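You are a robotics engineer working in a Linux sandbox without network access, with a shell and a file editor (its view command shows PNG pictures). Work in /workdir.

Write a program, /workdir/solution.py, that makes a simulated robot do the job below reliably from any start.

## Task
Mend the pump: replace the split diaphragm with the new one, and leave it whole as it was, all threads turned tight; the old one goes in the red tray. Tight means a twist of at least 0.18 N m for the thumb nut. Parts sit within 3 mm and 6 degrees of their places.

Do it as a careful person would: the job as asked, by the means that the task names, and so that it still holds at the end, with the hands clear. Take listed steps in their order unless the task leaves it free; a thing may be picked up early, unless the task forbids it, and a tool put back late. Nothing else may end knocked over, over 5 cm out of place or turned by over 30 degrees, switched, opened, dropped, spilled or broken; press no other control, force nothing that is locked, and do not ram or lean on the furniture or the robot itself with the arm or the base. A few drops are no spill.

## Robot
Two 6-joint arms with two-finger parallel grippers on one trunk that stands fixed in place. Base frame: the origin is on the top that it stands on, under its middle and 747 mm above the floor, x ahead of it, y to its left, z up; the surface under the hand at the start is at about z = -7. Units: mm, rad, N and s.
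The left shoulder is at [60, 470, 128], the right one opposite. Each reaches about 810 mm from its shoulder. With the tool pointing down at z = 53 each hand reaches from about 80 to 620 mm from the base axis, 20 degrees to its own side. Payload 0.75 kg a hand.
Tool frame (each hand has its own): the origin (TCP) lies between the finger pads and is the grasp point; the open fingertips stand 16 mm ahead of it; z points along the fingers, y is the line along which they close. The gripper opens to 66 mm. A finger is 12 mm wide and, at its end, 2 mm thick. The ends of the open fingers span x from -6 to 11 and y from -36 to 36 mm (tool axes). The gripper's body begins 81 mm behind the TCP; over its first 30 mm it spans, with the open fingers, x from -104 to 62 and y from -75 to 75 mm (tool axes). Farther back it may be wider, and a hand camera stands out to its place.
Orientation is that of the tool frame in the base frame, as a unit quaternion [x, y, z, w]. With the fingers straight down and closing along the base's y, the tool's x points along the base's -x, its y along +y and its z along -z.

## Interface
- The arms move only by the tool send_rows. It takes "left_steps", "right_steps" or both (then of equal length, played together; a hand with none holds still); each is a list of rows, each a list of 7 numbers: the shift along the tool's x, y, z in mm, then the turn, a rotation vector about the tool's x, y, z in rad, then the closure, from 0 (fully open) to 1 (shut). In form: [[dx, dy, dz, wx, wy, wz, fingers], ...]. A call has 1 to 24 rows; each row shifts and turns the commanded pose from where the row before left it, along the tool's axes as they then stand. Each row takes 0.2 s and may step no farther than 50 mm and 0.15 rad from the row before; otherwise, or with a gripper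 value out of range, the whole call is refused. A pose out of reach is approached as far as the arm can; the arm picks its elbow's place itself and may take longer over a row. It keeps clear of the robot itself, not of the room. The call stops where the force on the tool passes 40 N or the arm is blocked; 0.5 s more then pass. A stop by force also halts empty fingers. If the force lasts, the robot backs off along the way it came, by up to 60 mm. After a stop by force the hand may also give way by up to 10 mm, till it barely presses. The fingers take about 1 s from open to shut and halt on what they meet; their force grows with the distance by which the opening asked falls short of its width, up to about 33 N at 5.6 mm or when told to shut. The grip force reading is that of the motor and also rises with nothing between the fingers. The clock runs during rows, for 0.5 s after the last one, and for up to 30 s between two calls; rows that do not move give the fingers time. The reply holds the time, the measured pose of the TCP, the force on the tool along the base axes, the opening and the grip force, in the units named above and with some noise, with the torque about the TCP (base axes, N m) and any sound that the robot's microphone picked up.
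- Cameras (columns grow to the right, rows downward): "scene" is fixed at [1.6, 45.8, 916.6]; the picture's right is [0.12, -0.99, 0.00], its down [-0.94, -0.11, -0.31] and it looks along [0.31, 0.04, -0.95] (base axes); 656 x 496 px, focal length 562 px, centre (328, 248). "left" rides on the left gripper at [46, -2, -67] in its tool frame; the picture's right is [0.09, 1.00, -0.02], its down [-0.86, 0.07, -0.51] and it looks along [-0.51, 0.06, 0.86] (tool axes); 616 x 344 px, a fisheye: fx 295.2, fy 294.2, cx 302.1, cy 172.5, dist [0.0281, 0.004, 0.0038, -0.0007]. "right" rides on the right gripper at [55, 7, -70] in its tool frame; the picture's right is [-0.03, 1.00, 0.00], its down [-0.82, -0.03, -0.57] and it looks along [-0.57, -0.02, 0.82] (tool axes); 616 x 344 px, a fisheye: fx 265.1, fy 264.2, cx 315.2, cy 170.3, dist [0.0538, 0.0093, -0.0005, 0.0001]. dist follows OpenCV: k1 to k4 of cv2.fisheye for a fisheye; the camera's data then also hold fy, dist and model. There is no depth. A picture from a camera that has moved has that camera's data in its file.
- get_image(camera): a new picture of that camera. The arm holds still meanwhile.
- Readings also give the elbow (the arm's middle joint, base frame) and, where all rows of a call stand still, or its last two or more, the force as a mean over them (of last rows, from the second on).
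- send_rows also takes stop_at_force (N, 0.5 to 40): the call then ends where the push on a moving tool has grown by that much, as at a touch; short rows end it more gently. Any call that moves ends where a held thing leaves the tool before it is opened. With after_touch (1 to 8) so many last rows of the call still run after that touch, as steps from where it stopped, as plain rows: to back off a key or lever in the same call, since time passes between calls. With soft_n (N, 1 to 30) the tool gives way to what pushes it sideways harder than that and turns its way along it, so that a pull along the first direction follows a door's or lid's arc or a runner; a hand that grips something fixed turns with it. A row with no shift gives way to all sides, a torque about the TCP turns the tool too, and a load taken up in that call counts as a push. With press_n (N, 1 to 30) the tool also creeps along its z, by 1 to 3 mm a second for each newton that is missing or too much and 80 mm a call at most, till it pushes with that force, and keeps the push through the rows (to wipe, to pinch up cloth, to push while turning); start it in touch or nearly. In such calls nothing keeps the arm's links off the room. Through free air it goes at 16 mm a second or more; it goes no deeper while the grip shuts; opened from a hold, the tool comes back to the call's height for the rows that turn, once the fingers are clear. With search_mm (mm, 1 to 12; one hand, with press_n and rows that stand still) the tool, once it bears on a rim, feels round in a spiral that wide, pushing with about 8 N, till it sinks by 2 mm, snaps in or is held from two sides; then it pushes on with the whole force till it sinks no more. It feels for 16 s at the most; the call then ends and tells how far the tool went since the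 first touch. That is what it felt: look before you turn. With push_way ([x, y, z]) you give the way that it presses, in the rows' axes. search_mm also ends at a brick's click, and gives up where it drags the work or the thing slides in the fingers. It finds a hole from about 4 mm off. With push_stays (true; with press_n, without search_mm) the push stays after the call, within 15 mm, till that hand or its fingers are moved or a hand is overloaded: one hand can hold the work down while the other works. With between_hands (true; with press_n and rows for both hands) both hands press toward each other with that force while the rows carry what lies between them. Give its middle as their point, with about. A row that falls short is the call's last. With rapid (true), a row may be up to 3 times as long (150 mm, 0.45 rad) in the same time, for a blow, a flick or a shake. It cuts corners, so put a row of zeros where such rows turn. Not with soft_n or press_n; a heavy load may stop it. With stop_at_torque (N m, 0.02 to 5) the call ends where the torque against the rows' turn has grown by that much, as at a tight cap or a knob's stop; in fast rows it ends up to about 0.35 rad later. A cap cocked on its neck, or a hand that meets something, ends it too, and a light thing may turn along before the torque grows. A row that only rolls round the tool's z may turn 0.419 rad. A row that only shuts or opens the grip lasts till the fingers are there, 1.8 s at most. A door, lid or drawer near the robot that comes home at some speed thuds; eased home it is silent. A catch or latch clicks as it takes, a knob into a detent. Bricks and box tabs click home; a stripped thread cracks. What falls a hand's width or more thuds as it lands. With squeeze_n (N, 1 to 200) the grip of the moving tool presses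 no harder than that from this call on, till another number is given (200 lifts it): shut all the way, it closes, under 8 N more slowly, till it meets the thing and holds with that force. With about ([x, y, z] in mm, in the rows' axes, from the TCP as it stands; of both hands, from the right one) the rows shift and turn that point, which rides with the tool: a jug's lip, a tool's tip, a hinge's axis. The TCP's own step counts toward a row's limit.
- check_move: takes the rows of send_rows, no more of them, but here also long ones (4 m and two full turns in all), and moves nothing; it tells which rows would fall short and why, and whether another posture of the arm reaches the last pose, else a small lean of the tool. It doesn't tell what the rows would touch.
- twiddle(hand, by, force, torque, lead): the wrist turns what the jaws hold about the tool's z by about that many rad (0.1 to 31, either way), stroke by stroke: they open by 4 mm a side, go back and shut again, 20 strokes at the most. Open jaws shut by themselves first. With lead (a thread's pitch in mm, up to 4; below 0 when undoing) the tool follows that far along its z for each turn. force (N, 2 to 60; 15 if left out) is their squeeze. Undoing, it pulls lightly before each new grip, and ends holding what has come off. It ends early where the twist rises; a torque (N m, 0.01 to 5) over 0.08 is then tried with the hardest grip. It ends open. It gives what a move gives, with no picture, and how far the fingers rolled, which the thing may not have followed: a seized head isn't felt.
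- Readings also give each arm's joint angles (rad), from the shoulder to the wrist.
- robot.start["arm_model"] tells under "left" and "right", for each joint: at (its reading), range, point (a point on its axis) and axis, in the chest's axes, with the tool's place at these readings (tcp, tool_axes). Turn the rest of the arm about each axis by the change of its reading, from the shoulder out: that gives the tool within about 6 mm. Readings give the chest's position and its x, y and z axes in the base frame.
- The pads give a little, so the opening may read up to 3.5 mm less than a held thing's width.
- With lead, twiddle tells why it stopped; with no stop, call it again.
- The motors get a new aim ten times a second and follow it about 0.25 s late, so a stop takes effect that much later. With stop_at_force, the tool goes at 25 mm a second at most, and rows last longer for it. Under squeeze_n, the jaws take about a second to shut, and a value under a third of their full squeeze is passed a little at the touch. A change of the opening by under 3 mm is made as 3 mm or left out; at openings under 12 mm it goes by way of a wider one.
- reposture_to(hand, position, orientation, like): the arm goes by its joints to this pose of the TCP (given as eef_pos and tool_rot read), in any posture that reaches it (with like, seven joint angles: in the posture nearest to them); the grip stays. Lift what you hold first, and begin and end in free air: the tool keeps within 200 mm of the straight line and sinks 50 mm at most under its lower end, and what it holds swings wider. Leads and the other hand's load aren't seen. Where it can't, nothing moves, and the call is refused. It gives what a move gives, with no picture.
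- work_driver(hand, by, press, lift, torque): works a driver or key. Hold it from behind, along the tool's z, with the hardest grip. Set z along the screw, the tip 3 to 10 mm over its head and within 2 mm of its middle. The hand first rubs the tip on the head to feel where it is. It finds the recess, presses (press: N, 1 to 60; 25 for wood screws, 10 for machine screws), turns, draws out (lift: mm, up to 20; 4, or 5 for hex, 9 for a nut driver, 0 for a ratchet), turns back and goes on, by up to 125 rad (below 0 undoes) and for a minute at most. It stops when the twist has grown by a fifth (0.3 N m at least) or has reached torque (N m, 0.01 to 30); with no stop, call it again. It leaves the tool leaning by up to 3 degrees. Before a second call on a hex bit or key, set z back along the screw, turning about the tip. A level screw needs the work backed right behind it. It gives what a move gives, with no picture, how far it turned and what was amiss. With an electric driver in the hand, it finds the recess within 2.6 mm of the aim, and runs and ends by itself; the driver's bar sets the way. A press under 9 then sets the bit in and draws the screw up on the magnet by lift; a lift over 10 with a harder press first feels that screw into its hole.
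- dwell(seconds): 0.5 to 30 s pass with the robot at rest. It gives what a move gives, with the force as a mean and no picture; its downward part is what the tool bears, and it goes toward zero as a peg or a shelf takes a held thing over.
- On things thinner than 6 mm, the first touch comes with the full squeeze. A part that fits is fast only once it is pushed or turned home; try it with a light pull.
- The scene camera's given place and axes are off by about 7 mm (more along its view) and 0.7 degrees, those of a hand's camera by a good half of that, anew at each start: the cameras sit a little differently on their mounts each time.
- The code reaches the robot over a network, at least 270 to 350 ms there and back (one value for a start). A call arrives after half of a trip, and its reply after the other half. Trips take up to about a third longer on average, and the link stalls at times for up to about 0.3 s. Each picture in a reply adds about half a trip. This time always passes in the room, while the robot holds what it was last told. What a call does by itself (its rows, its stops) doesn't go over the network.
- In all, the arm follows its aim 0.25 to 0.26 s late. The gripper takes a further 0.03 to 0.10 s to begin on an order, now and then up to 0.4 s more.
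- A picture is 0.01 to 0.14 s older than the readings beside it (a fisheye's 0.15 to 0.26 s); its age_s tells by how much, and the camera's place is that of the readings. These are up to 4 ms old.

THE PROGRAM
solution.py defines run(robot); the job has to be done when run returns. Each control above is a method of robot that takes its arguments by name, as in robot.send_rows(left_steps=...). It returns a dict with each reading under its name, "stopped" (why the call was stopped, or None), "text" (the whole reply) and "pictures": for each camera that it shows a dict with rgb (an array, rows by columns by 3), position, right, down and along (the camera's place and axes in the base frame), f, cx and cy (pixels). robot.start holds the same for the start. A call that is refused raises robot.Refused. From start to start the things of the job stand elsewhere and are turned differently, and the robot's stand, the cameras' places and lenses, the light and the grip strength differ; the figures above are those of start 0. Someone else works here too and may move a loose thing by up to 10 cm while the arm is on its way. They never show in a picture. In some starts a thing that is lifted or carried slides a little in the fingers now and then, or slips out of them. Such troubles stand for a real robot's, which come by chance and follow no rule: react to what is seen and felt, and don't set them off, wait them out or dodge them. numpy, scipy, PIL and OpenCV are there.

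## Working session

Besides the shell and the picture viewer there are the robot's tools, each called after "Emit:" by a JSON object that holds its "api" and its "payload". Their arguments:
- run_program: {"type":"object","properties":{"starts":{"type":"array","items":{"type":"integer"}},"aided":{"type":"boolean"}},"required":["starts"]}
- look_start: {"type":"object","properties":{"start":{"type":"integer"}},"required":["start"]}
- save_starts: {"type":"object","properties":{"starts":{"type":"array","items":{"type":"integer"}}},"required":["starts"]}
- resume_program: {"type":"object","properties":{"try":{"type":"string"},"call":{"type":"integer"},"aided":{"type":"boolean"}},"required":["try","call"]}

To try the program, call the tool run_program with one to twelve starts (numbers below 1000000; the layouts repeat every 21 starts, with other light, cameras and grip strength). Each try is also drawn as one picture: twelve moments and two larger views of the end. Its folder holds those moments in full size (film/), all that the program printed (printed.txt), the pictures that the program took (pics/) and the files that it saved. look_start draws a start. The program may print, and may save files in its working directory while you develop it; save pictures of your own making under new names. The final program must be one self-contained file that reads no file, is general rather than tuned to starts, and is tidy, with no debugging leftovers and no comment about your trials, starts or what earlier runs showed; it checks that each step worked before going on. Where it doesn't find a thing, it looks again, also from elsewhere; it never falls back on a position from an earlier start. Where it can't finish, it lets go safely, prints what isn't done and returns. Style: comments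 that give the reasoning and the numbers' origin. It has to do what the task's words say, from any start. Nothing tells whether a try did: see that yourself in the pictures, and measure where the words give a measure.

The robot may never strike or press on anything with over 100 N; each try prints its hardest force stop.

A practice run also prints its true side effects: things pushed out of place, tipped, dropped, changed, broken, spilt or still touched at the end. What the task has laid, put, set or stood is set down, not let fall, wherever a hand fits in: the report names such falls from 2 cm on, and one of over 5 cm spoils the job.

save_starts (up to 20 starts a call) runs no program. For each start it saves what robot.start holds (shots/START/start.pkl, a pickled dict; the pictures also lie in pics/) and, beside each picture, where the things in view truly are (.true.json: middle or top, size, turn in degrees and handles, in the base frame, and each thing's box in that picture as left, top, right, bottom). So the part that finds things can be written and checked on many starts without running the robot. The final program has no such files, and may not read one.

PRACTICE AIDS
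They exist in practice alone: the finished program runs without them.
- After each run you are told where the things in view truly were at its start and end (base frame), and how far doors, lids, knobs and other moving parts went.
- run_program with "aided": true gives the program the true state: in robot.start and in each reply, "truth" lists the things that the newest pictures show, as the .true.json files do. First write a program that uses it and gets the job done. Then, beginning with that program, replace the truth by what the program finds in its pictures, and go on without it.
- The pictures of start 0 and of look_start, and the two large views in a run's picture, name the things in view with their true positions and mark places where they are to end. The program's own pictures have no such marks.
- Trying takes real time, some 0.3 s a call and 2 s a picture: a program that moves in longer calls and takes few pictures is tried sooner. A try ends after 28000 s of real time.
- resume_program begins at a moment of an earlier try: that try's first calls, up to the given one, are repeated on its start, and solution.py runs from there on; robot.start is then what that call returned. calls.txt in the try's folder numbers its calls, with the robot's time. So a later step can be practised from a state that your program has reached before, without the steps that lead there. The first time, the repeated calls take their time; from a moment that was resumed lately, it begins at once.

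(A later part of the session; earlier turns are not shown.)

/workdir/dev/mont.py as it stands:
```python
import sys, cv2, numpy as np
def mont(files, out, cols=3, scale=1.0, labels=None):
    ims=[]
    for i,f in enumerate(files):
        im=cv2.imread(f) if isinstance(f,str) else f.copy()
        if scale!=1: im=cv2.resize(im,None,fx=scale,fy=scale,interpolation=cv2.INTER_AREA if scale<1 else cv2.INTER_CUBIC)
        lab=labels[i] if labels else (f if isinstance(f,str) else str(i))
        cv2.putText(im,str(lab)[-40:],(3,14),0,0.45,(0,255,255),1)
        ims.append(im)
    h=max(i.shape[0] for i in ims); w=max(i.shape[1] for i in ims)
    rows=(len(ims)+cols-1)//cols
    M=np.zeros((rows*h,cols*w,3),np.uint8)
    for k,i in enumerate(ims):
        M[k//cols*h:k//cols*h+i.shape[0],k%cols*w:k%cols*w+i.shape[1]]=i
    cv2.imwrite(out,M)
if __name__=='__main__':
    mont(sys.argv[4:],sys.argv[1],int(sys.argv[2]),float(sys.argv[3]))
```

View /workdir/runs/002_start0/film.png

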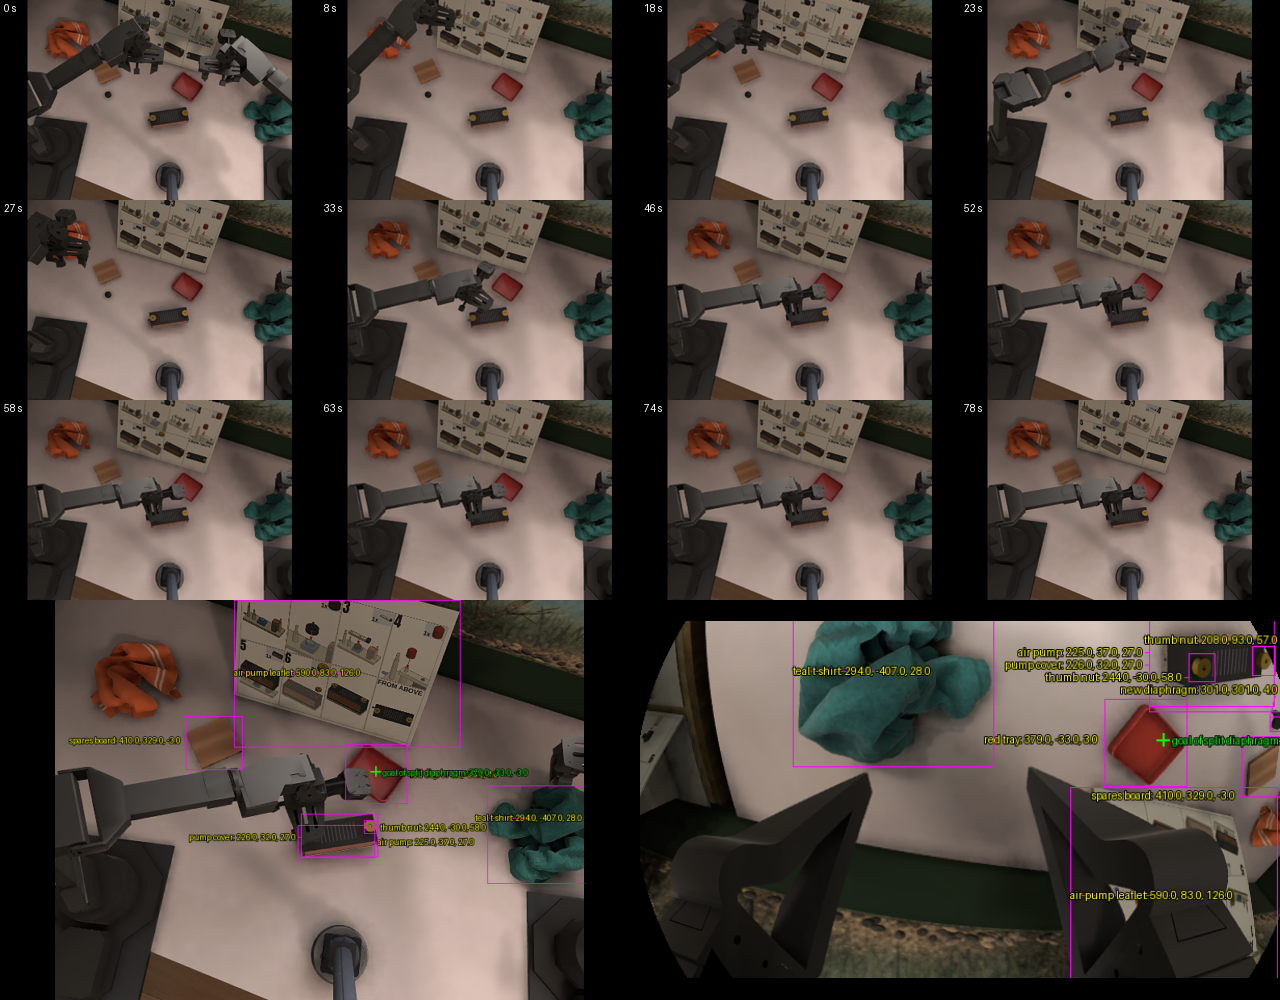

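```bash
cd /workdir; python3 -c "
import sys; sys.path.insert(0,'dev')
from mont import *
fs=[f'runs/002_start0/pics/{i:03d}_left.png' for i in (8,10,13,16,18,20)]
mont([cv2.rotate(cv2.imread(f),cv2.ROTATE_180) for f in fs],'view/a.png',2,1.5,fs)
fs=[f'runs/002_start0/pics/{i:03d}_left.png' for i in (25,28,30,33,35,38,42,45,47)]
mont(fs,'view/b.png',3,1,fs)
import pickle
L=pickle.load(open('runs/002_start0/log.pkl','rb'))
print(L[-1]['truth'], L[-1]['taken'])
"; ls -la --time-style=full-iso runs/002_start0 runs/002_start0/pics | head -20
```

```text
[{'name': 'air pump', 'centre': [225.0, 37.0, 27.0], 'size': [161.0, 54.0, 67.0], 'yaw': -74.0, 'tilt': 0, 'foot_top_z': [-7.0, 60.0]}, {'name': 'pump cover', 'centre': [226.0, 32.0, 27.0], 'size': [150.0, 54.0, 46.0], 'yaw': -74.0, 'tilt': 0, 'foot_top_z': [4.0, 50.0]}, {'name': 'new diaphragm', 'centre': [301.0, 301.0, 4.0], 'size': [27.0, 27.0, 21.0], 'yaw': 143.0, 'tilt': 0, 'foot_top_z': [-7.0, 14.0]}, {'name': 'thumb nut', 'centre': [208.0, 93.0, 57.0], 'size': [23.0, 23.0, 12.0], 'yaw': -32.0, 'tilt': 0, 'foot_top_z': [51.0, 63.0]}, {'name': 'thumb nut', 'centre': [244.0, -30.0, 58.0], 'size': [23.0, 23.0, 12.0], 'yaw': -79.0, 'tilt': 0, 'foot_top_z': [52.0, 64.0]}, {'name': 'scrap', 'top': [379.0, -33.0, -3.0], 'size': [106.0, 87.0], 'yaw': 60.0}, {'name': 'red tray', 'centre': [379.0, -33.0, 3.0], 'size': [112.0, 92.0, 20.0], 'yaw': 60.0, 'tilt': 0, 'foot_top_z': [-7.0, 13.0]}, {'name': 'teal t-shirt', 'centre': [294.0, -407.0, 28.0], 'corners': [[190.0, -352.0, -4.0], [325.0, -503.0, 52.0], [388.0, -432.0, 24.0], [306.0, -284.0, -2.0]], 'top_z': 96.0, 'own_corners': [[305.0, -472.0, -6.0], [270.0, -411.0, -6.0], [329.0, -307.0, -6.0], [338.0, -393.0, -6.0]], 'lies_open': 0.17, 'neck': [319.0, -397.0, 70.0]}, {'name':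 'spares board', 'centre': [410.0, 329.0, -3.0], 'size': [96.0, 96.0, 9.0], 'yaw': -56.0, 'tilt': 0, 'foot_top_z': [-7.0, 2.0]}, {'name': 'air pump leaflet', 'centre': [590.0, 83.0, 126.0], 'size': [420.0, 193.0, 265.0], 'yaw': -101.0, 'tilt': 0, 'foot_top_z': [-7.0, 258.0]}] 
runs/002_start0:
total 14040
drwxr-xr-x 4 agent agent     4096 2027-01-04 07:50:47.521252999 +0000 .
drwxr-xr-x 3 agent agent     4096 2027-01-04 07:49:42.877250272 +0000 ..
-rw-r--r-- 1 agent agent     1205 1970-01-01 00:00:00.000000000 +0000 calls.txt
drwxr-xr-x 2 agent agent     4096 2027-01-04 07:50:47.513252998 +0000 film
-rw-r--r-- 1 agent agent  1240767 1970-01-01 00:00:00.000000000 +0000 film.png
-rw-r--r-- 1 agent agent 13099937 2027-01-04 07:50:42.765252798 +0000 log.pkl
drwxr-xr-x 2 agent agent     4096 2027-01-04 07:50:30.174154357 +0000 pics
-rw-r--r-- 1 agent agent     5038 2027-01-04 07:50:42.757342787 +0000 printed.txt
-rw-r--r-- 1 agent agent     2388 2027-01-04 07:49:42.883906263 +0000 solution.py

runs/002_start0/pics:
total 7600
drwxr-xr-x 2 agent agent   4096 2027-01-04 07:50:30.174154357 +0000 .
drwxr-xr-x 4 agent agent   4096 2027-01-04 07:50:47.521252999 +0000 ..
-rw-r--r-- 1 agent agent    270 1970-01-01 00:00:00.000000000 +0000 000_left.json
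-rw-r--r-- 1 agent agent 318027 1970-01-01 00:00:00.000000000 +0000 000_left.png
-rw-r--r-- 1 agent agent    273 1970-01-01 00:00:00.000000000 +0000 000_right.json
-rw-r--r-- 1 agent agent 291384 1970-01-01 00:00:00.000000000 +0000 000_right.png
```

View /workdir/view/a.png

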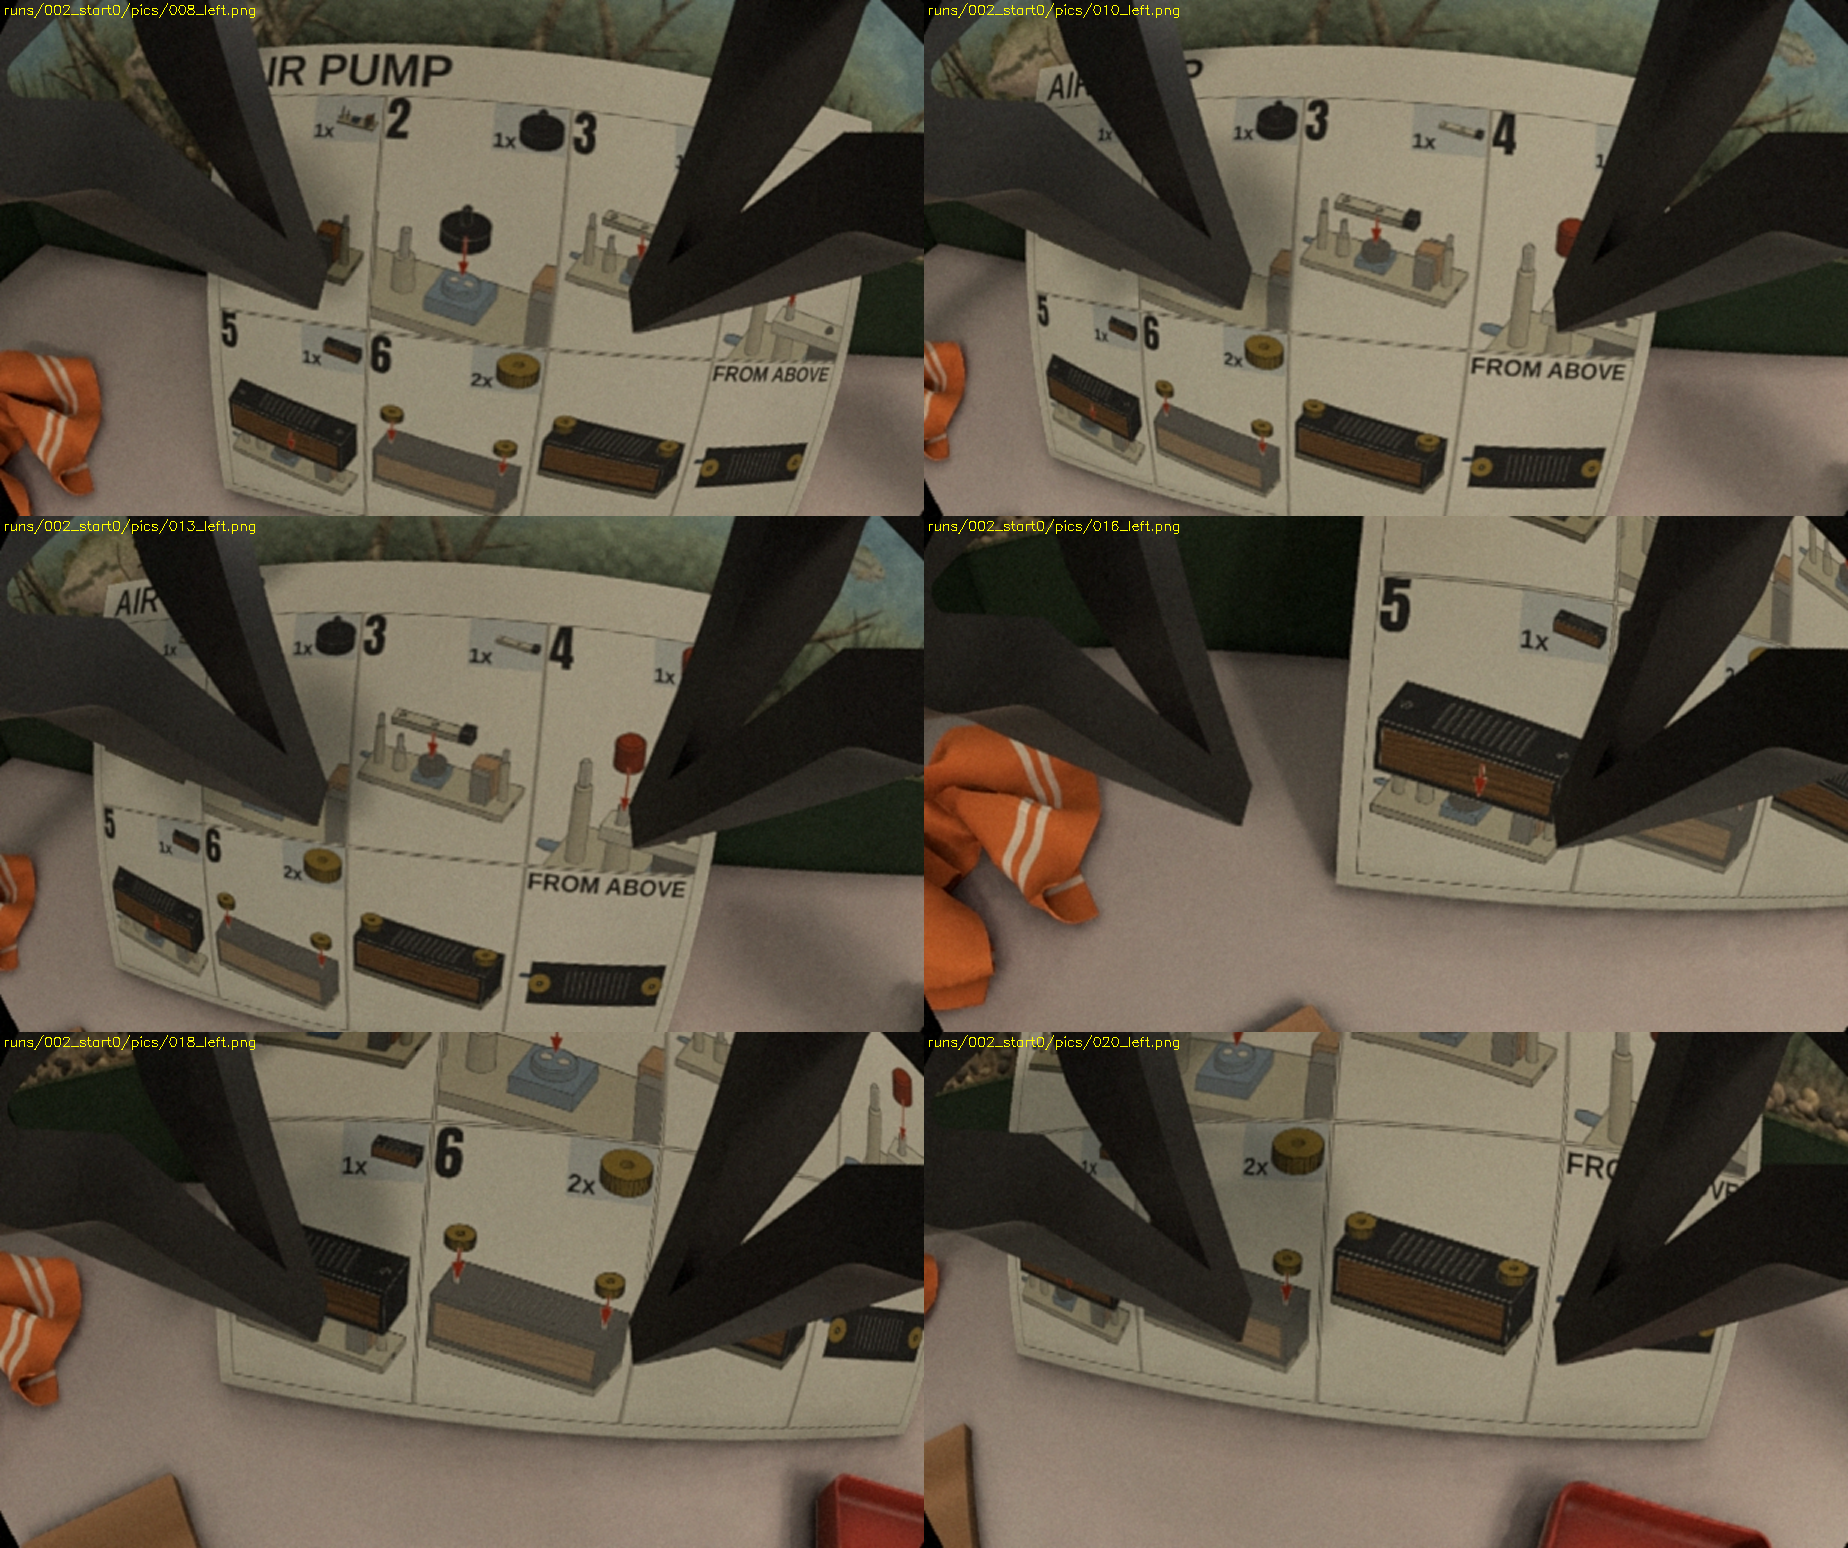

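View /workdir/view/b.png

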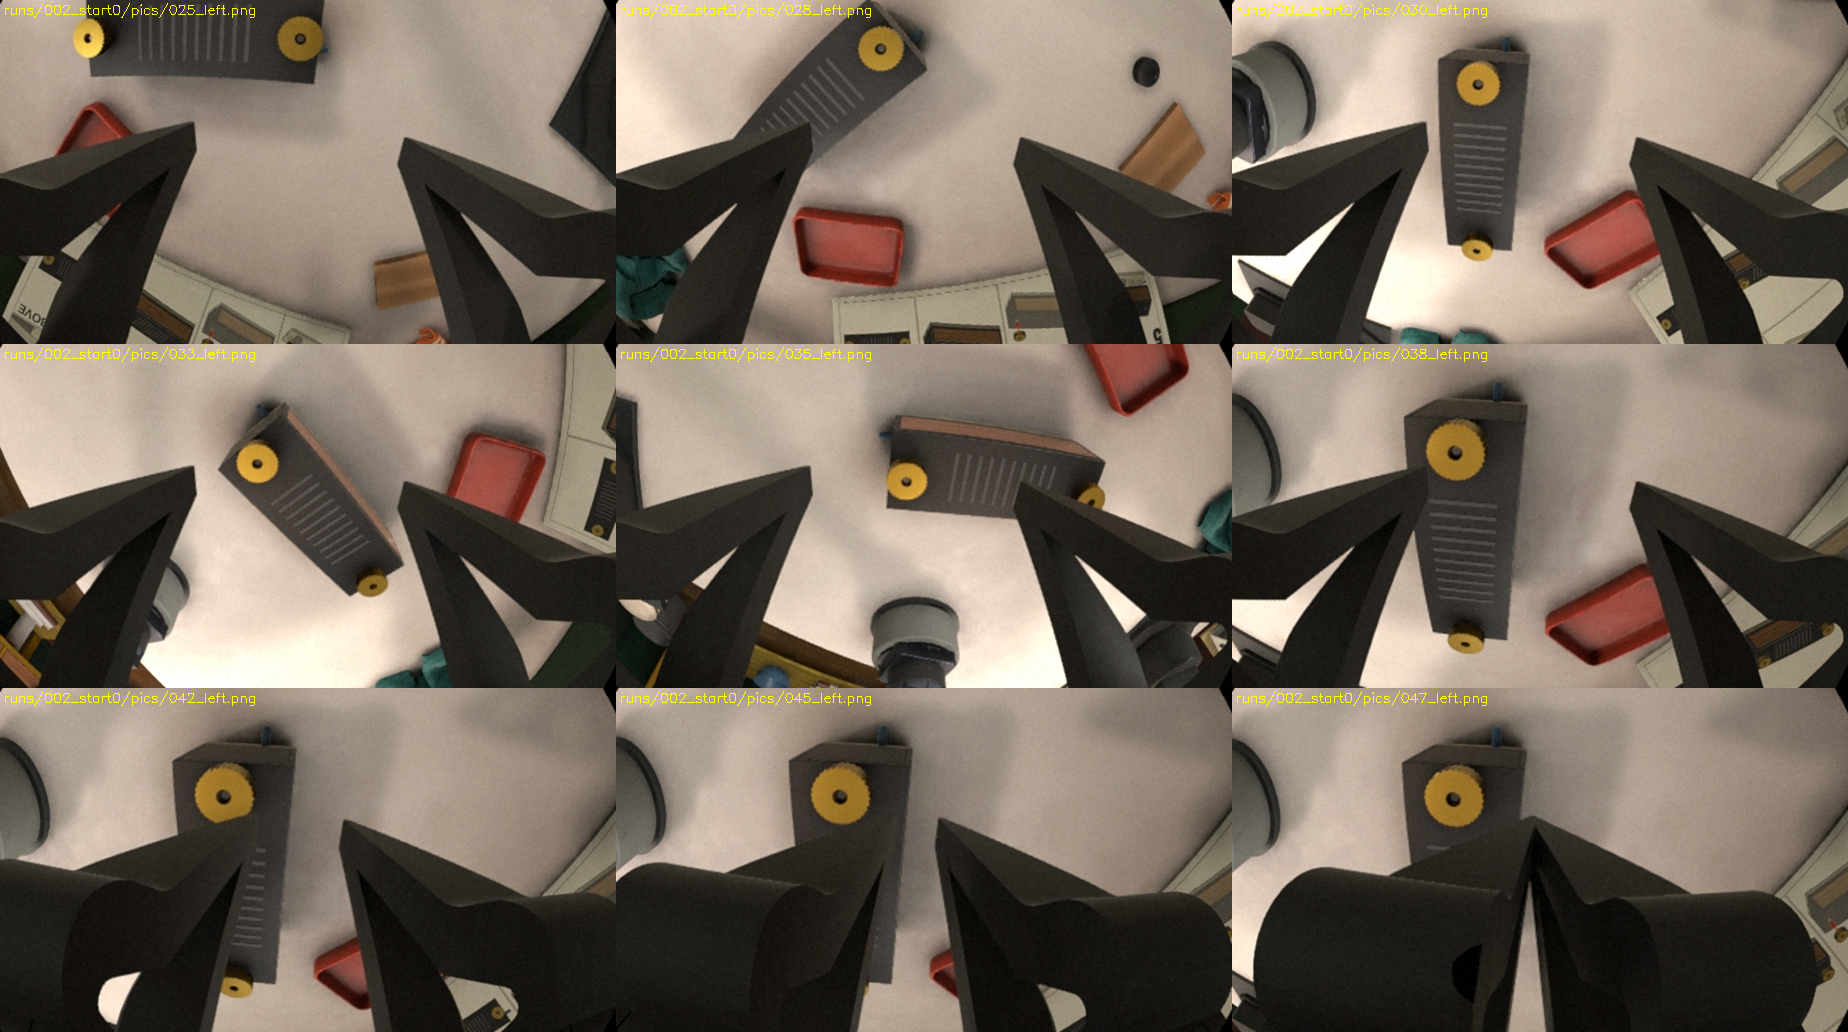

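```bash
cd /workdir; cat > dev/kin0.py <<'E'
import numpy as np, pickle, os, time, sys, cv2
from scipy.spatial.transform import Rotation as Rot
def rv2m(v): return Rot.from_rotvec(v).as_matrix()
def m2rv(R): return Rot.from_matrix(R).as_rotvec()
def pose(r,h): return np.array(r[h+'_eef_pos'],float), Rot.from_quat(r[h+'_tool_rot']).as_matrix()
def down(yaw,pitch=0,roll=0):
    return Rot.from_euler('z',yaw,degrees=True).as_matrix()@Rot.from_euler('y',-pitch,degrees=True).as_matrix()@Rot.from_euler('x',roll,degrees=True).as_matrix()@np.diag([-1.,1,-1])
IDX=[0,1,3,4,5,6]
class Kin:
    def __init__(s,start,h):
        m=start['arm_model'][h]; c=np.array(start['chest position']); 
        c=np.array([0,0,128.])
        s.q0=np.array(m['at'])[IDX]; s.pt=np.array(m['point'])[IDX]+c; s.ax=np.array(m['axis'])[IDX]
        s.ax/=np.linalg.norm(s.ax,axis=1)[:,None]
        s.tcp=np.array(m['tcp'])+c; s.R0=Rot.from_matrix(np.array(m['tool_axes']).T).as_matrix()
        s.range=np.array(m['range'])[IDX]
    def fk(s,q,jac=False):
        R=np.eye(3);t=np.zeros(3);A=[];P=[]
        for i in range(6):
            A.append(R@s.ax[i]);P.append(R@s.pt[i]+t)
            Ri=rv2m(s.ax[i]*(q[i]-s.q0[i]))
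            t=R@(s.pt[i]-Ri@s.pt[i])+t;R=R@Ri
        p=R@s.tcp+t;R=R@s.R0
        if not jac: return p,R
        A=np.array(A);P=np.array(P)
        return p,R,np.vstack([np.cross(A,p-P).T,A.T])
    def ik(s,p,R,q):
        q=np.array(q,float)
        for i in range(30):
            a,B,J=s.fk(q,True); e=np.r_[p-a,m2rv(R@B.T)]
            d=np.linalg.solve(J,e); q+=d*min(1,0.4/np.abs(d).max()) if np.abs(d).max()>0 else 0
            if np.abs(d).max()<1e-7: break
        return q
class Logger:
    def __init__(s,robot):
        s._r=robot; s.Refused=robot.Refused; s.start=robot.start; s._f=open('log.pkl','wb'); s._put('start',{},robot.start); s.n=0
    def _put(s,n,kw,r):
        r=dict(r); r['pictures']={c:dict(p,rgb=cv2.imencode('.png',p['rgb'])[1]) for c,p in r.get('pictures',{}).items()}
        pickle.dump((n,kw,r),s._f); s._f.flush()
    def note(s,**kw): pickle.dump(('note',kw,{'pictures':{}}),s._f); s._f.flush()
    def __getattr__(s,n):
        def f(**kw):
            r=getattr(s._r,n)(**kw); s.n+=1; s._put(n,kw,r); return r
        return f
def load(path):
    import glob
    if not os.path.exists(path): path=glob.glob(f'/workdir/runs/{int(path):03d}_*/log.pkl')[0]
    out=[]
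    with open(path,'rb') as f:
        while True:
            try: n,kw,r=pickle.load(f)
            except EOFError: return out
            for p in r['pictures'].values(): p['rgb']=cv2.imdecode(p['rgb'],1)
            out.append((n,kw,r))
class Simple:
    def __init__(s,robot,h):
        s.robot=robot;s.h=h;s.cmd=pose(robot.start,h);s.kin=Kin(robot.start,h) if 'arm_model' in robot.start else None; s.r=robot.start; s.g=0
    def move(s,p,R,g=None,step=25,still=0,**kw):
        if g is not None: s.g=g
        h=s.h;p0,R0=s.cmd; p=np.array(p,float)
        rv=m2rv(R0.T@R)
        n=int(max(1,np.ceil(np.linalg.norm(p-p0)/step),np.ceil(np.linalg.norm(rv)/0.12)))
        rows=[];Rc=R0
        for i in range(n):
            rows.append([*(Rc.T@(p-p0)/n),*(rv/n),s.g]); Rc=Rc@rv2m(rv/n)
        rows+=[[0]*6+[s.g]]*still
        rows=[[float(x) for x in r] for r in rows]
        for k in range(0,len(rows),24):
            r=s.robot.send_rows(**{h+'_steps':rows[k:k+24]},**kw)
        s.cmd=(p,R); s.r=r
        s.robot.note(h=h,cmd=s.cmd)
        pm,Rm=pose(r,h)
        print(s.robot.n,h,'to',p.round(1),'err',(pm-p).round(1),np.degrees(m2rv(Rm@R.T)).round(2),r['stopped'],r[h+'_contact_force'],r[h+'_grip_width'],r['clock'],extra(r))
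        return r
def extra(r):
    return [l for l in r['text'].split('\n') if not l.startswith(('clock','left_','right_','chest','left joints allow','right joints allow'))]
E
cp dev/kin0.py solution.py; cat >> solution.py <<'E'
def run(robot):
    robot=Logger(robot); rng=np.random.default_rng(0)
    L=Simple(robot,'left');Rr=Simple(robot,'right')
    for A,B,sg in ((L,Rr,1),(Rr,L,-1)):
        B.move([280,-sg*380,260],down(0))
        A.move([240,sg*60,150],down(-sg*70))
        q=A.kin.ik(*A.cmd,A.kin.q0)
        for i in range(3):
            r=robot.dwell(seconds=1); robot.note(h=A.h,cmd=A.cmd); print(r[A.h+'_eef_pos'],r[A.h+'_contact_force'],extra(r))
        if sg==1:
          for j in range(6):
            for d in list(np.arange(1,9)*0.004)+list(0.032-np.arange(1,13)*0.004)+[0]:
                qq=q.copy();qq[j]+=d
                A.move(*A.kin.fk(qq))
        qq=q.copy()
        for i in range(50):
            qq=q+0.7*(qq-q)+rng.normal(size=6)*rng.choice([0.004,0.01,0.03])
            A.move(*A.kin.fk(qq),still=rng.choice([0,3]),step=rng.choice([3,25]))
E
```

```text
(no output)
```

Emit:
{"api": "run_program", "payload": {"starts": [0], "aided": true}}

```text
start 0: the program ran to its end; ended at 340 s after 236 calls; force stops 0; side effects: none; picture: runs/003_start0/film.png
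truly, at the start (base frame, mm): air pump middle [225.0, 37.0, 27.0], turned -74.0 degrees; pump cover middle [226.0, 32.0, 27.0], turned -74.0 degrees; new diaphragm middle [301.0, 301.0, 4.0], turned 143.0 degrees; thumb nut middle [208.0, 93.0, 57.0], turned -32.0 degrees; thumb nut middle [244.0, -30.0, 58.0], turned -79.0 degrees; scrap top [379.0, -33.0, -3.0], turned 60.0 degrees; red tray middle [379.0, -33.0, 3.0], turned 60.0 degrees; air pump leaflet middle [590.0, 83.0, 126.0], turned -101.0 degrees; spares board middle [410.0, 329.0, -3.0], turned -56.0 degrees; teal t-shirt middle [294.0, -407.0, 28.0], its own corners (two of the hem, then the upper outer ends) [[305.0, -472.0, -6.0], [270.0, -411.0, -6.0], [329.0, -307.0, -6.0], [338.0, -393.0, -6.0]], the middle of its top edge [319.0, -397.0, 70.0], 17% lying open
truly, at the end (base frame, mm): air pump middle [225.0, 37.0, 27.0], turned -74.0 degrees; pump cover middle [226.0, 32.0, 27.0], turned -74.0 degrees; new diaphragm middle [301.0, 301.0, 4.0], turned 143.0 degrees; thumb nut middle [208.0, 93.0, 57.0], turned -32.0 degrees; thumb nut middle [244.0, -30.0, 58.0], turned -79.0 degrees; scrap top [379.0, -33.0, -3.0], turned 60.0 degrees; red tray middle [379.0, -33.0, 3.0], turned 60.0 degrees; spares board middle [410.0, 329.0, -3.0], turned -56.0 degrees; air pump leaflet middle [590.0, 83.0, 126.0], turned -101.0 degrees; orange towel middle [527.0, 546.0, 14.0], its own corners [[439.0, 575.0, -6.0], [459.0, 478.0, -6.0], [515.0, 425.0, -4.0], [634.0, 597.0, -6.0]], 23% lying open; teal t-shirt middle [294.0, -407.0, 28.0], its own corners (two of the hem, then the upper outer ends) [[305.0, -472.0, -6.0], [270.0, -411.0, -6.0], [329.0, -307.0, -6.0], [338.0, -393.0, -6.0]], the middle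 of its top edge [319.0, -397.0, 70.0], 17% lying open
[-2.5 -1.  -8.4] [-0.68 -0.19 -0.19] None [-1.4, -3.0, -3.5] 65.9 303.0 []
215 right to [231.  -69.2 150.2] err [-2.1 -1.3 -2.4] [-0.42 -0.27  0.07] None [-2.9, -6.6, -4.2] 65.9 305.0 []
216 right to [234.6 -65.5 151.5] err [-2.  -2.2  0.4] [-0.51 -0.52  0.19] None [-4.1, -7.6, -2.7] 65.9 306.3 []
217 right to [240.3 -64.2 152.3] err [-2.5 -1.5  2.9] [-0.12 -0.44  0.32] None [-3.2, -7.1, -1.2] 65.9 308.0 []
218 right to [241.3 -60.2 152.1] err [-2.  -1.8  3.8] [ 0.06 -0.38  0.06] None [-5.6, -9.9, -2.2] 65.9 309.3 []
219 right to [267.2 -58.4 162.9] err [-3.5 -2.  -1.4] [-0.63 -0.21  0.51] None [-2.4, -3.3, -2.1] 65.9 312.1 []
220 right to [259.7 -58.4 156.2] err [ 0.3 -0.2  5.1] [ 0.45 -0.88 -0.14] None [0.1, -2.9, 0.0] 65.9 313.8 []
221 right to [258.9 -57.8 158.6] err [-1.6 -0.9  4.2] [ 0.41 -0.62  0.39] None [-4.1, -9.3, -3.2] 65.9 315.5 []
222 right to [250.1 -57.7 154.2] err [2.1 0.1 6.8] [ 0.58 -0.78 -0.19] None [0.8, 1.3, 3.7] 65.9 316.6 []
223 right to [249.2 -55.9 156.8] err [ 1.6 -0.4  1.7] [ 0.04 -0.65 -0.18] None [2.1, 4.3, 3.3] 65.9 317.7 []
224 right to [246.6 -57.3 151.6] err [1.9 0.8 5. ] [ 0.6  -0.99 -0.08] None [1.1, 1.8, 2.5] 65.9 318.9 []
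225 right to [244.7 -59.5 150.8] err [0.6 1.1 3.1] [ 0.54 -0.75 -0.22] None [-1.1, -3.0, -0.2] 65.9 320.8 []
226 right to [244.5 -56.9 148.3] err [ 0.9 -1.5  4.7] [ 0.24 -0.93 -0.15] None [-1.7, -6.4, -0.2] 65.9 322.6 []
227 right to [246.  -63.3 149.5] err [-0.8  2.4  0.7] [ 0.02 -0.85  0.25] None [2.5, 4.9, 2.0] 65.9 324.0 []
228 right to [253.2 -63.1 130.8] err [0.  0.8 8. ] [ 0.85 -0.91  0.56] None [0.0, 1.0, 5.2] 65.9 326.3 []
229 right to [258.6 -52.5 136.2] err [ 0.3 -3.7  3.5] [-0.24 -0.31 -0.06] None [-3.7, -9.3, -0.8] 65.9 328.0 []
230 right to [255.8 -58.1 136.2] err [ 1.7 -0.8  3.6] [ 0.34 -0.49 -0.37] None [-2.9, -7.4, -2.2] 65.9 329.7 []
231 right to [254.2 -59.8 134.1] err [0.9 0.3 1.9] [-0.16 -0.85 -0.48] None [2.7, 4.0, 2.8] 65.9 331.4 []
232 right to [254.8 -54.8 136. ] err [-0.5 -2.6 -0.3] [-0.58 -0.28 -0.09] None [-3.2, -7.8, -2.0] 65.9 332.4 []
233 right to [246.7 -56.8 134.7] err [ 2.8 -0.3  1.1] [ 0.13 -0.91 -0.36] None [-0.9, -2.4, -1.2] 65.9 333.9 []
234 right to [247.1 -60.7 135.6] err [1.3 2.4 0.2] [ 0.11 -0.8  -0.32] None [1.7, 3.1, 0.5] 65.9 334.9 []
235 right to [248.1 -60.  146.4] err [  1.    0.9 -10.9] [-1.22  0.35 -0.27] None [4.8, 10.3, -0.4] 65.9 337.2 []
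236 right to [240.6 -37.9 158.2] err [ 0.2 -3.7 -9.5] [-1.55  0.42 -0.74] None [-0.1, -2.0, -2.9] 65.9 339.8 []
```

```bash
cd /workdir; cat > dev/plot.py <<'E'
import cv2, numpy as np
COL=[(200,0,0),(0,0,220),(0,150,0),(0,140,220),(160,0,160),(120,120,0),(0,0,0)]
def panel(series,w=900,h=200,title='',dots=False):
    im=np.full((h,w,3),255,np.uint8)
    series=[(np.arange(len(s)),np.array(s,float)) if not isinstance(s,tuple) else (np.array(s[0],float),np.array(s[1],float)) for s in series]
    X=np.concatenate([s[0] for s in series]);Y=np.concatenate([s[1] for s in series])
    x0,x1,y0,y1=np.nanmin(X),np.nanmax(X)+1e-9,np.nanmin(Y),np.nanmax(Y)+1e-9
    f=lambda x,y:(int(50+(x-x0)/(x1-x0)*(w-60)),int(h-18-(y-y0)/(y1-y0)*(h-30)))
    def ticks(a,b):
        s=10**np.floor(np.log10((b-a)/3)); s*= 5 if (b-a)/s>16 else 2 if (b-a)/s>8 else 1
        return np.arange(np.ceil(a/s),np.floor(b/s)+1)*s
    for y in ticks(y0,y1): cv2.line(im,f(x0,y),f(x1,y),(220,)*3); cv2.putText(im,f'{y:.4g}',(2,f(x0,y)[1]+4),0,0.35,(0,0,0))
    for x in ticks(x0,x1): cv2.line(im,f(x,y0),f(x,y1),(220,)*3); cv2.putText(im,f'{x:.4g}',(f(x,y0)[0]-8,h-4),0,0.35,(0,0,0))
    for k,(x,y) in enumerate(series):
        P=[f(a,b) for a,b in zip(x,y) if np.isfinite(b)]
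        if not dots:
            for a,b in zip(P,P[1:]): cv2.line(im,a,b,COL[k%7],1,cv2.LINE_AA)
        for a in P: cv2.circle(im,a,2,COL[k%7],-1)
    cv2.putText(im,title,(60,12),0,0.45,(0,0,0))
    return im
def save(ps,out,cols=1):
    while len(ps)%cols: ps.append(ps[0]*0)
    cv2.imwrite(out,np.vstack([np.hstack(ps[i:i+cols]) for i in range(0,len(ps),cols)]))
E
cat > dev/an1.py <<'E'
import sys; sys.path.insert(0,'/workdir/dev')
from kin0 import *; from plot import *
np.set_printoptions(precision=3,suppress=True,linewidth=200)
L=load('3'); st=L[0][2]
h='left';K=Kin(st,h);QC=[];QM=[];TAU=[];E=[];QP=[]
for i,(n,kw,r) in enumerate(L):
    if n=='note' and kw['h']==h:
        r=L[i-1][2]; q=np.array(r[h+'_joint angles'])[IDX]
        p,R,J=K.fk(q,True); pm,Rm=pose(r,h); E.append(np.r_[pm-p,1000*m2rv(Rm@R.T)])
        QC.append(K.ik(*kw['cmd'],q));QM.append(q);QP.append(K.ik(pm,Rm,q))
        TAU.append(J.T@np.r_[np.array(r[h+'_contact_force'])/1000,r[h+'_wrist_torque']])
QC,QM,TAU,E=[np.array(a)[:-1] for a in (QC,QM,TAU,E)]
print(E.mean(0),E.std(0))
ps=[]
for j in range(6):
    ps.append(panel([1000*(QC[:,j]-QC[0,j]),1000*(QM[:,j]-QC[0,j])],w=1400,h=240,title=f'j{j}'))
    ps.append(panel([(1000*(QM[:,j]-QC[:,j]),TAU[:,j])],w=400,h=240,dots=True))
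    print(np.polyfit(QM[:,j]-QC[:,j],TAU[:,j],1))
save(ps,'view/a.png',2)
E
python3 dev/an1.py; head -8 runs/003_start0/printed.txt
```

```text
[ 0.084  0.019  0.108 -0.233 -0.018  0.227] [0.255 0.262 0.521 1.325 1.318 1.047]
[37.252 -0.054]
[25.965 -0.136]
[289.988  -0.235]
[13.183  0.028]
[101.375  -0.549]
[ 2.25  -0.013]
1 right to [ 280. -380.  260.] err [ 1.3  1.8 -0.8] [ 0.23  0.11 -0.23] None [7.3, 2.8, 2.7] 65.9 3.1 []
2 left to [240.  60. 150.] err [1.6 0.5 7.7] [-0.84 -0.39  0.52] None [1.1, -1.6, 4.0] 65.9 6.2 []
[241.5, 60.5, 157.5] [1.9, -1.5, 5.0] []
[241.5, 60.5, 157.5] [1.8, -2.4, 4.6] []
[241.5, 60.5, 157.5] [1.2, -1.8, 4.1] []
6 left to [238.4  59.3 150. ] err [1.5 0.5 6.5] [-0.68 -0.36  0.43] None [-0.5, 1.1, 2.3] 65.9 12.8 []
7 left to [236.7  58.6 150. ] err [1.2 0.5 5.1] [-0.49 -0.5   0.25] None [1.6, -2.5, 4.8] 65.9 13.9 []
8 left to [235.1  57.9 150. ] err [1.5 0.8 5.1] [-0.49 -0.49  0.32] None [0.6, -1.1, 3.2] 65.9 15.0 []
```

View /workdir/view/a.png

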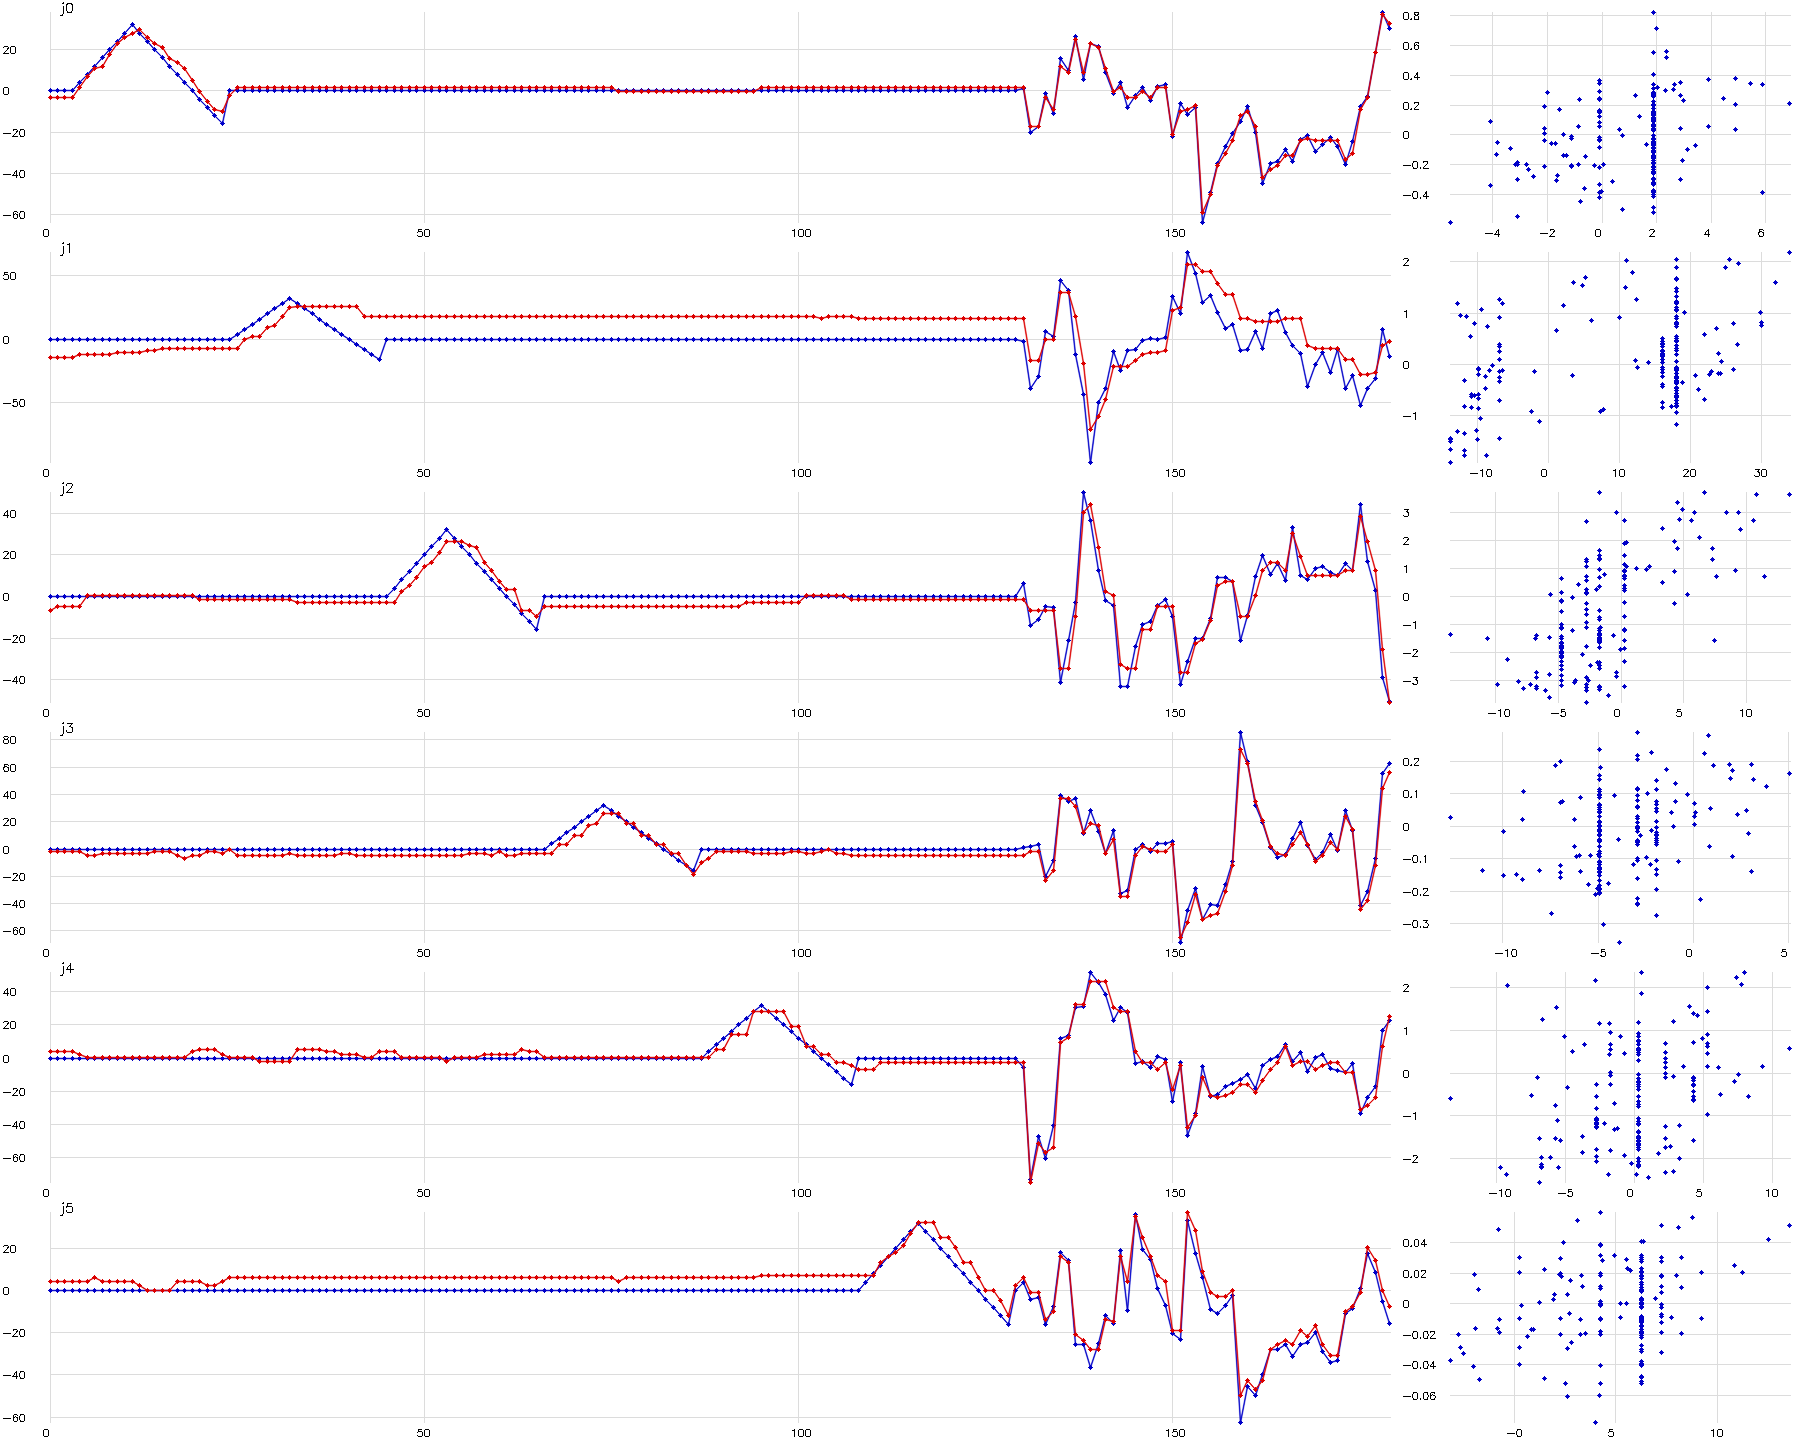

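```bash
cd /workdir; cat >> dev/an1.py <<'E'
QP=np.array(QP)[:-1]
ps=[]
for j in range(6):
    ps.append(panel([1000*(QP[:,j]-QC[:,j]),1000*(QM[:,j]-QC[:,j]),TAU[:,j]/TAU[:,j].std()*3],w=1400,h=240,title=f'j{j}'))
    dq=np.diff(QP[:,j])
    ps.append(panel([(1000*(QC[1:,j]-QP[:-1,j]),1000*dq)],w=500,h=240,dots=True))
save(ps,'view/a.png',2)
print(np.corrcoef(TAU.T))
E
python3 dev/an1.py | tail -6; sed -n 108,130p runs/003_start0/printed.txt
```

```text
[[ 1.     0.037  0.05   0.824  0.054 -0.215]
 [ 0.037  1.     0.638  0.063  0.354 -0.   ]
 [ 0.05   0.638  1.     0.099  0.941  0.01 ]
 [ 0.824  0.063  0.099  1.     0.099 -0.026]
 [ 0.054  0.354  0.941  0.099  1.     0.011]
 [-0.215 -0.     0.01  -0.026  0.011  1.   ]]
108 left to [241.   57.8 150. ] err [-0.4  1.3 -7.6] [1.43 0.42 0.27] None [0.0, -0.1, -1.7] 65.9 121.6 []
109 left to [241.3  57.1 150. ] err [-0.2  1.7 -7.2] [1.41 0.39 0.37] None [-0.9, 1.3, -2.4] 65.9 122.8 []
110 left to [240.  60. 150.] err [ 1.2 -1.4 -7.2] [0.57 0.02 0.36] None [3.7, -9.9, 2.5] 65.9 123.9 []
111 left to [240.  60. 150.] err [ 1.2 -1.4 -7.2] [0.57 0.02 0.13] None [4.6, -10.6, 1.5] 65.9 125.0 []
112 left to [240.  60. 150.] err [ 1.2 -1.4 -7.2] [ 0.57  0.02 -0.1 ] None [4.9, -10.5, 1.6] 65.9 126.0 []
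113 left to [240.  60. 150.] err [ 0.7 -0.7 -7.4] [ 0.8   0.15 -0.07] None [0.9, -2.4, -1.5] 65.9 127.1 []
114 left to [240.  60. 150.] err [ 0.7 -0.7 -7.4] [0.8  0.15 0.02] None [2.1, -5.3, -0.4] 65.9 128.1 []
115 left to [240.  60. 150.] err [ 0.7 -0.7 -7.4] [ 0.8   0.15 -0.21] None [2.1, -6.0, 0.1] 65.9 129.2 []
116 left to [240.  60. 150.] err [ 0.7 -0.7 -7.4] [ 0.8   0.15 -0.19] None [4.1, -10.3, 2.3] 65.9 130.2 []
117 left to [240.  60. 150.] err [ 0.7 -0.7 -7.4] [ 0.8   0.15 -0.16] None [3.7, -9.2, -0.7] 65.9 131.3 []
118 left to [240.  60. 150.] err [ 0.7 -0.7 -7.4] [ 0.79  0.15 -0.07] None [4.1, -8.6, 0.4] 65.9 132.3 []
119 left to [240.  60. 150.] err [ 0.7 -0.7 -7.4] [0.8  0.15 0.16] None [3.7, -8.1, 0.8] 65.9 133.4 []
120 left to [240.  60. 150.] err [ 0.7 -0.7 -7.4] [0.8  0.15 0.39] None [2.8, -5.2, 0.7] 65.9 134.4 []
121 left to [240.  60. 150.] err [ 0.7 -0.7 -7.4] [0.8  0.15 0.2 ] None [2.0, -6.0, -0.6] 65.9 135.5 []
122 left to [240.  60. 150.] err [ 0.7 -0.7 -7.4] [0.8  0.15 0.43] None [1.9, -5.8, -0.8] 65.9 136.5 []
123 left to [240.  60. 150.] err [ 0.7 -0.7 -7.4] [0.8  0.15 0.34] None [2.9, -5.5, 0.3] 65.9 137.6 []
124 left to [240.  60. 150.] err [ 0.7 -0.7 -7.4] [0.8  0.14 0.16] None [3.3, -5.4, 0.0] 65.9 138.6 []
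125 left to [240.  60. 150.] err [ 0.7 -0.7 -7.4] [0.8  0.14 0.39] None [2.7, -6.1, -0.2] 65.9 139.7 []
126 left to [240.  60. 150.] err [ 0.7 -0.7 -7.4] [0.8  0.14 0.36] None [2.6, -5.1, 0.1] 65.9 140.8 []
127 left to [240.  60. 150.] err [ 0.7 -0.7 -7.4] [0.8  0.14 0.18] None [3.2, -5.9, 0.2] 65.9 141.9 []
128 left to [240.  60. 150.] err [ 0.7 -0.7 -7.4] [0.8  0.14 0.41] None [2.2, -5.5, -0.1] 65.9 142.9 []
129 left to [240.  60. 150.] err [ 0.7 -0.7 -7.4] [0.89 0.07 0.32] None [2.4, -6.0, -0.2] 65.9 144.0 []
130 left to [240.  60. 150.] err [ 0.7 -0.7 -7.4] [0.8  0.13 0.2 ] None [2.5, -6.2, 0.0] 65.9 145.1 []
```

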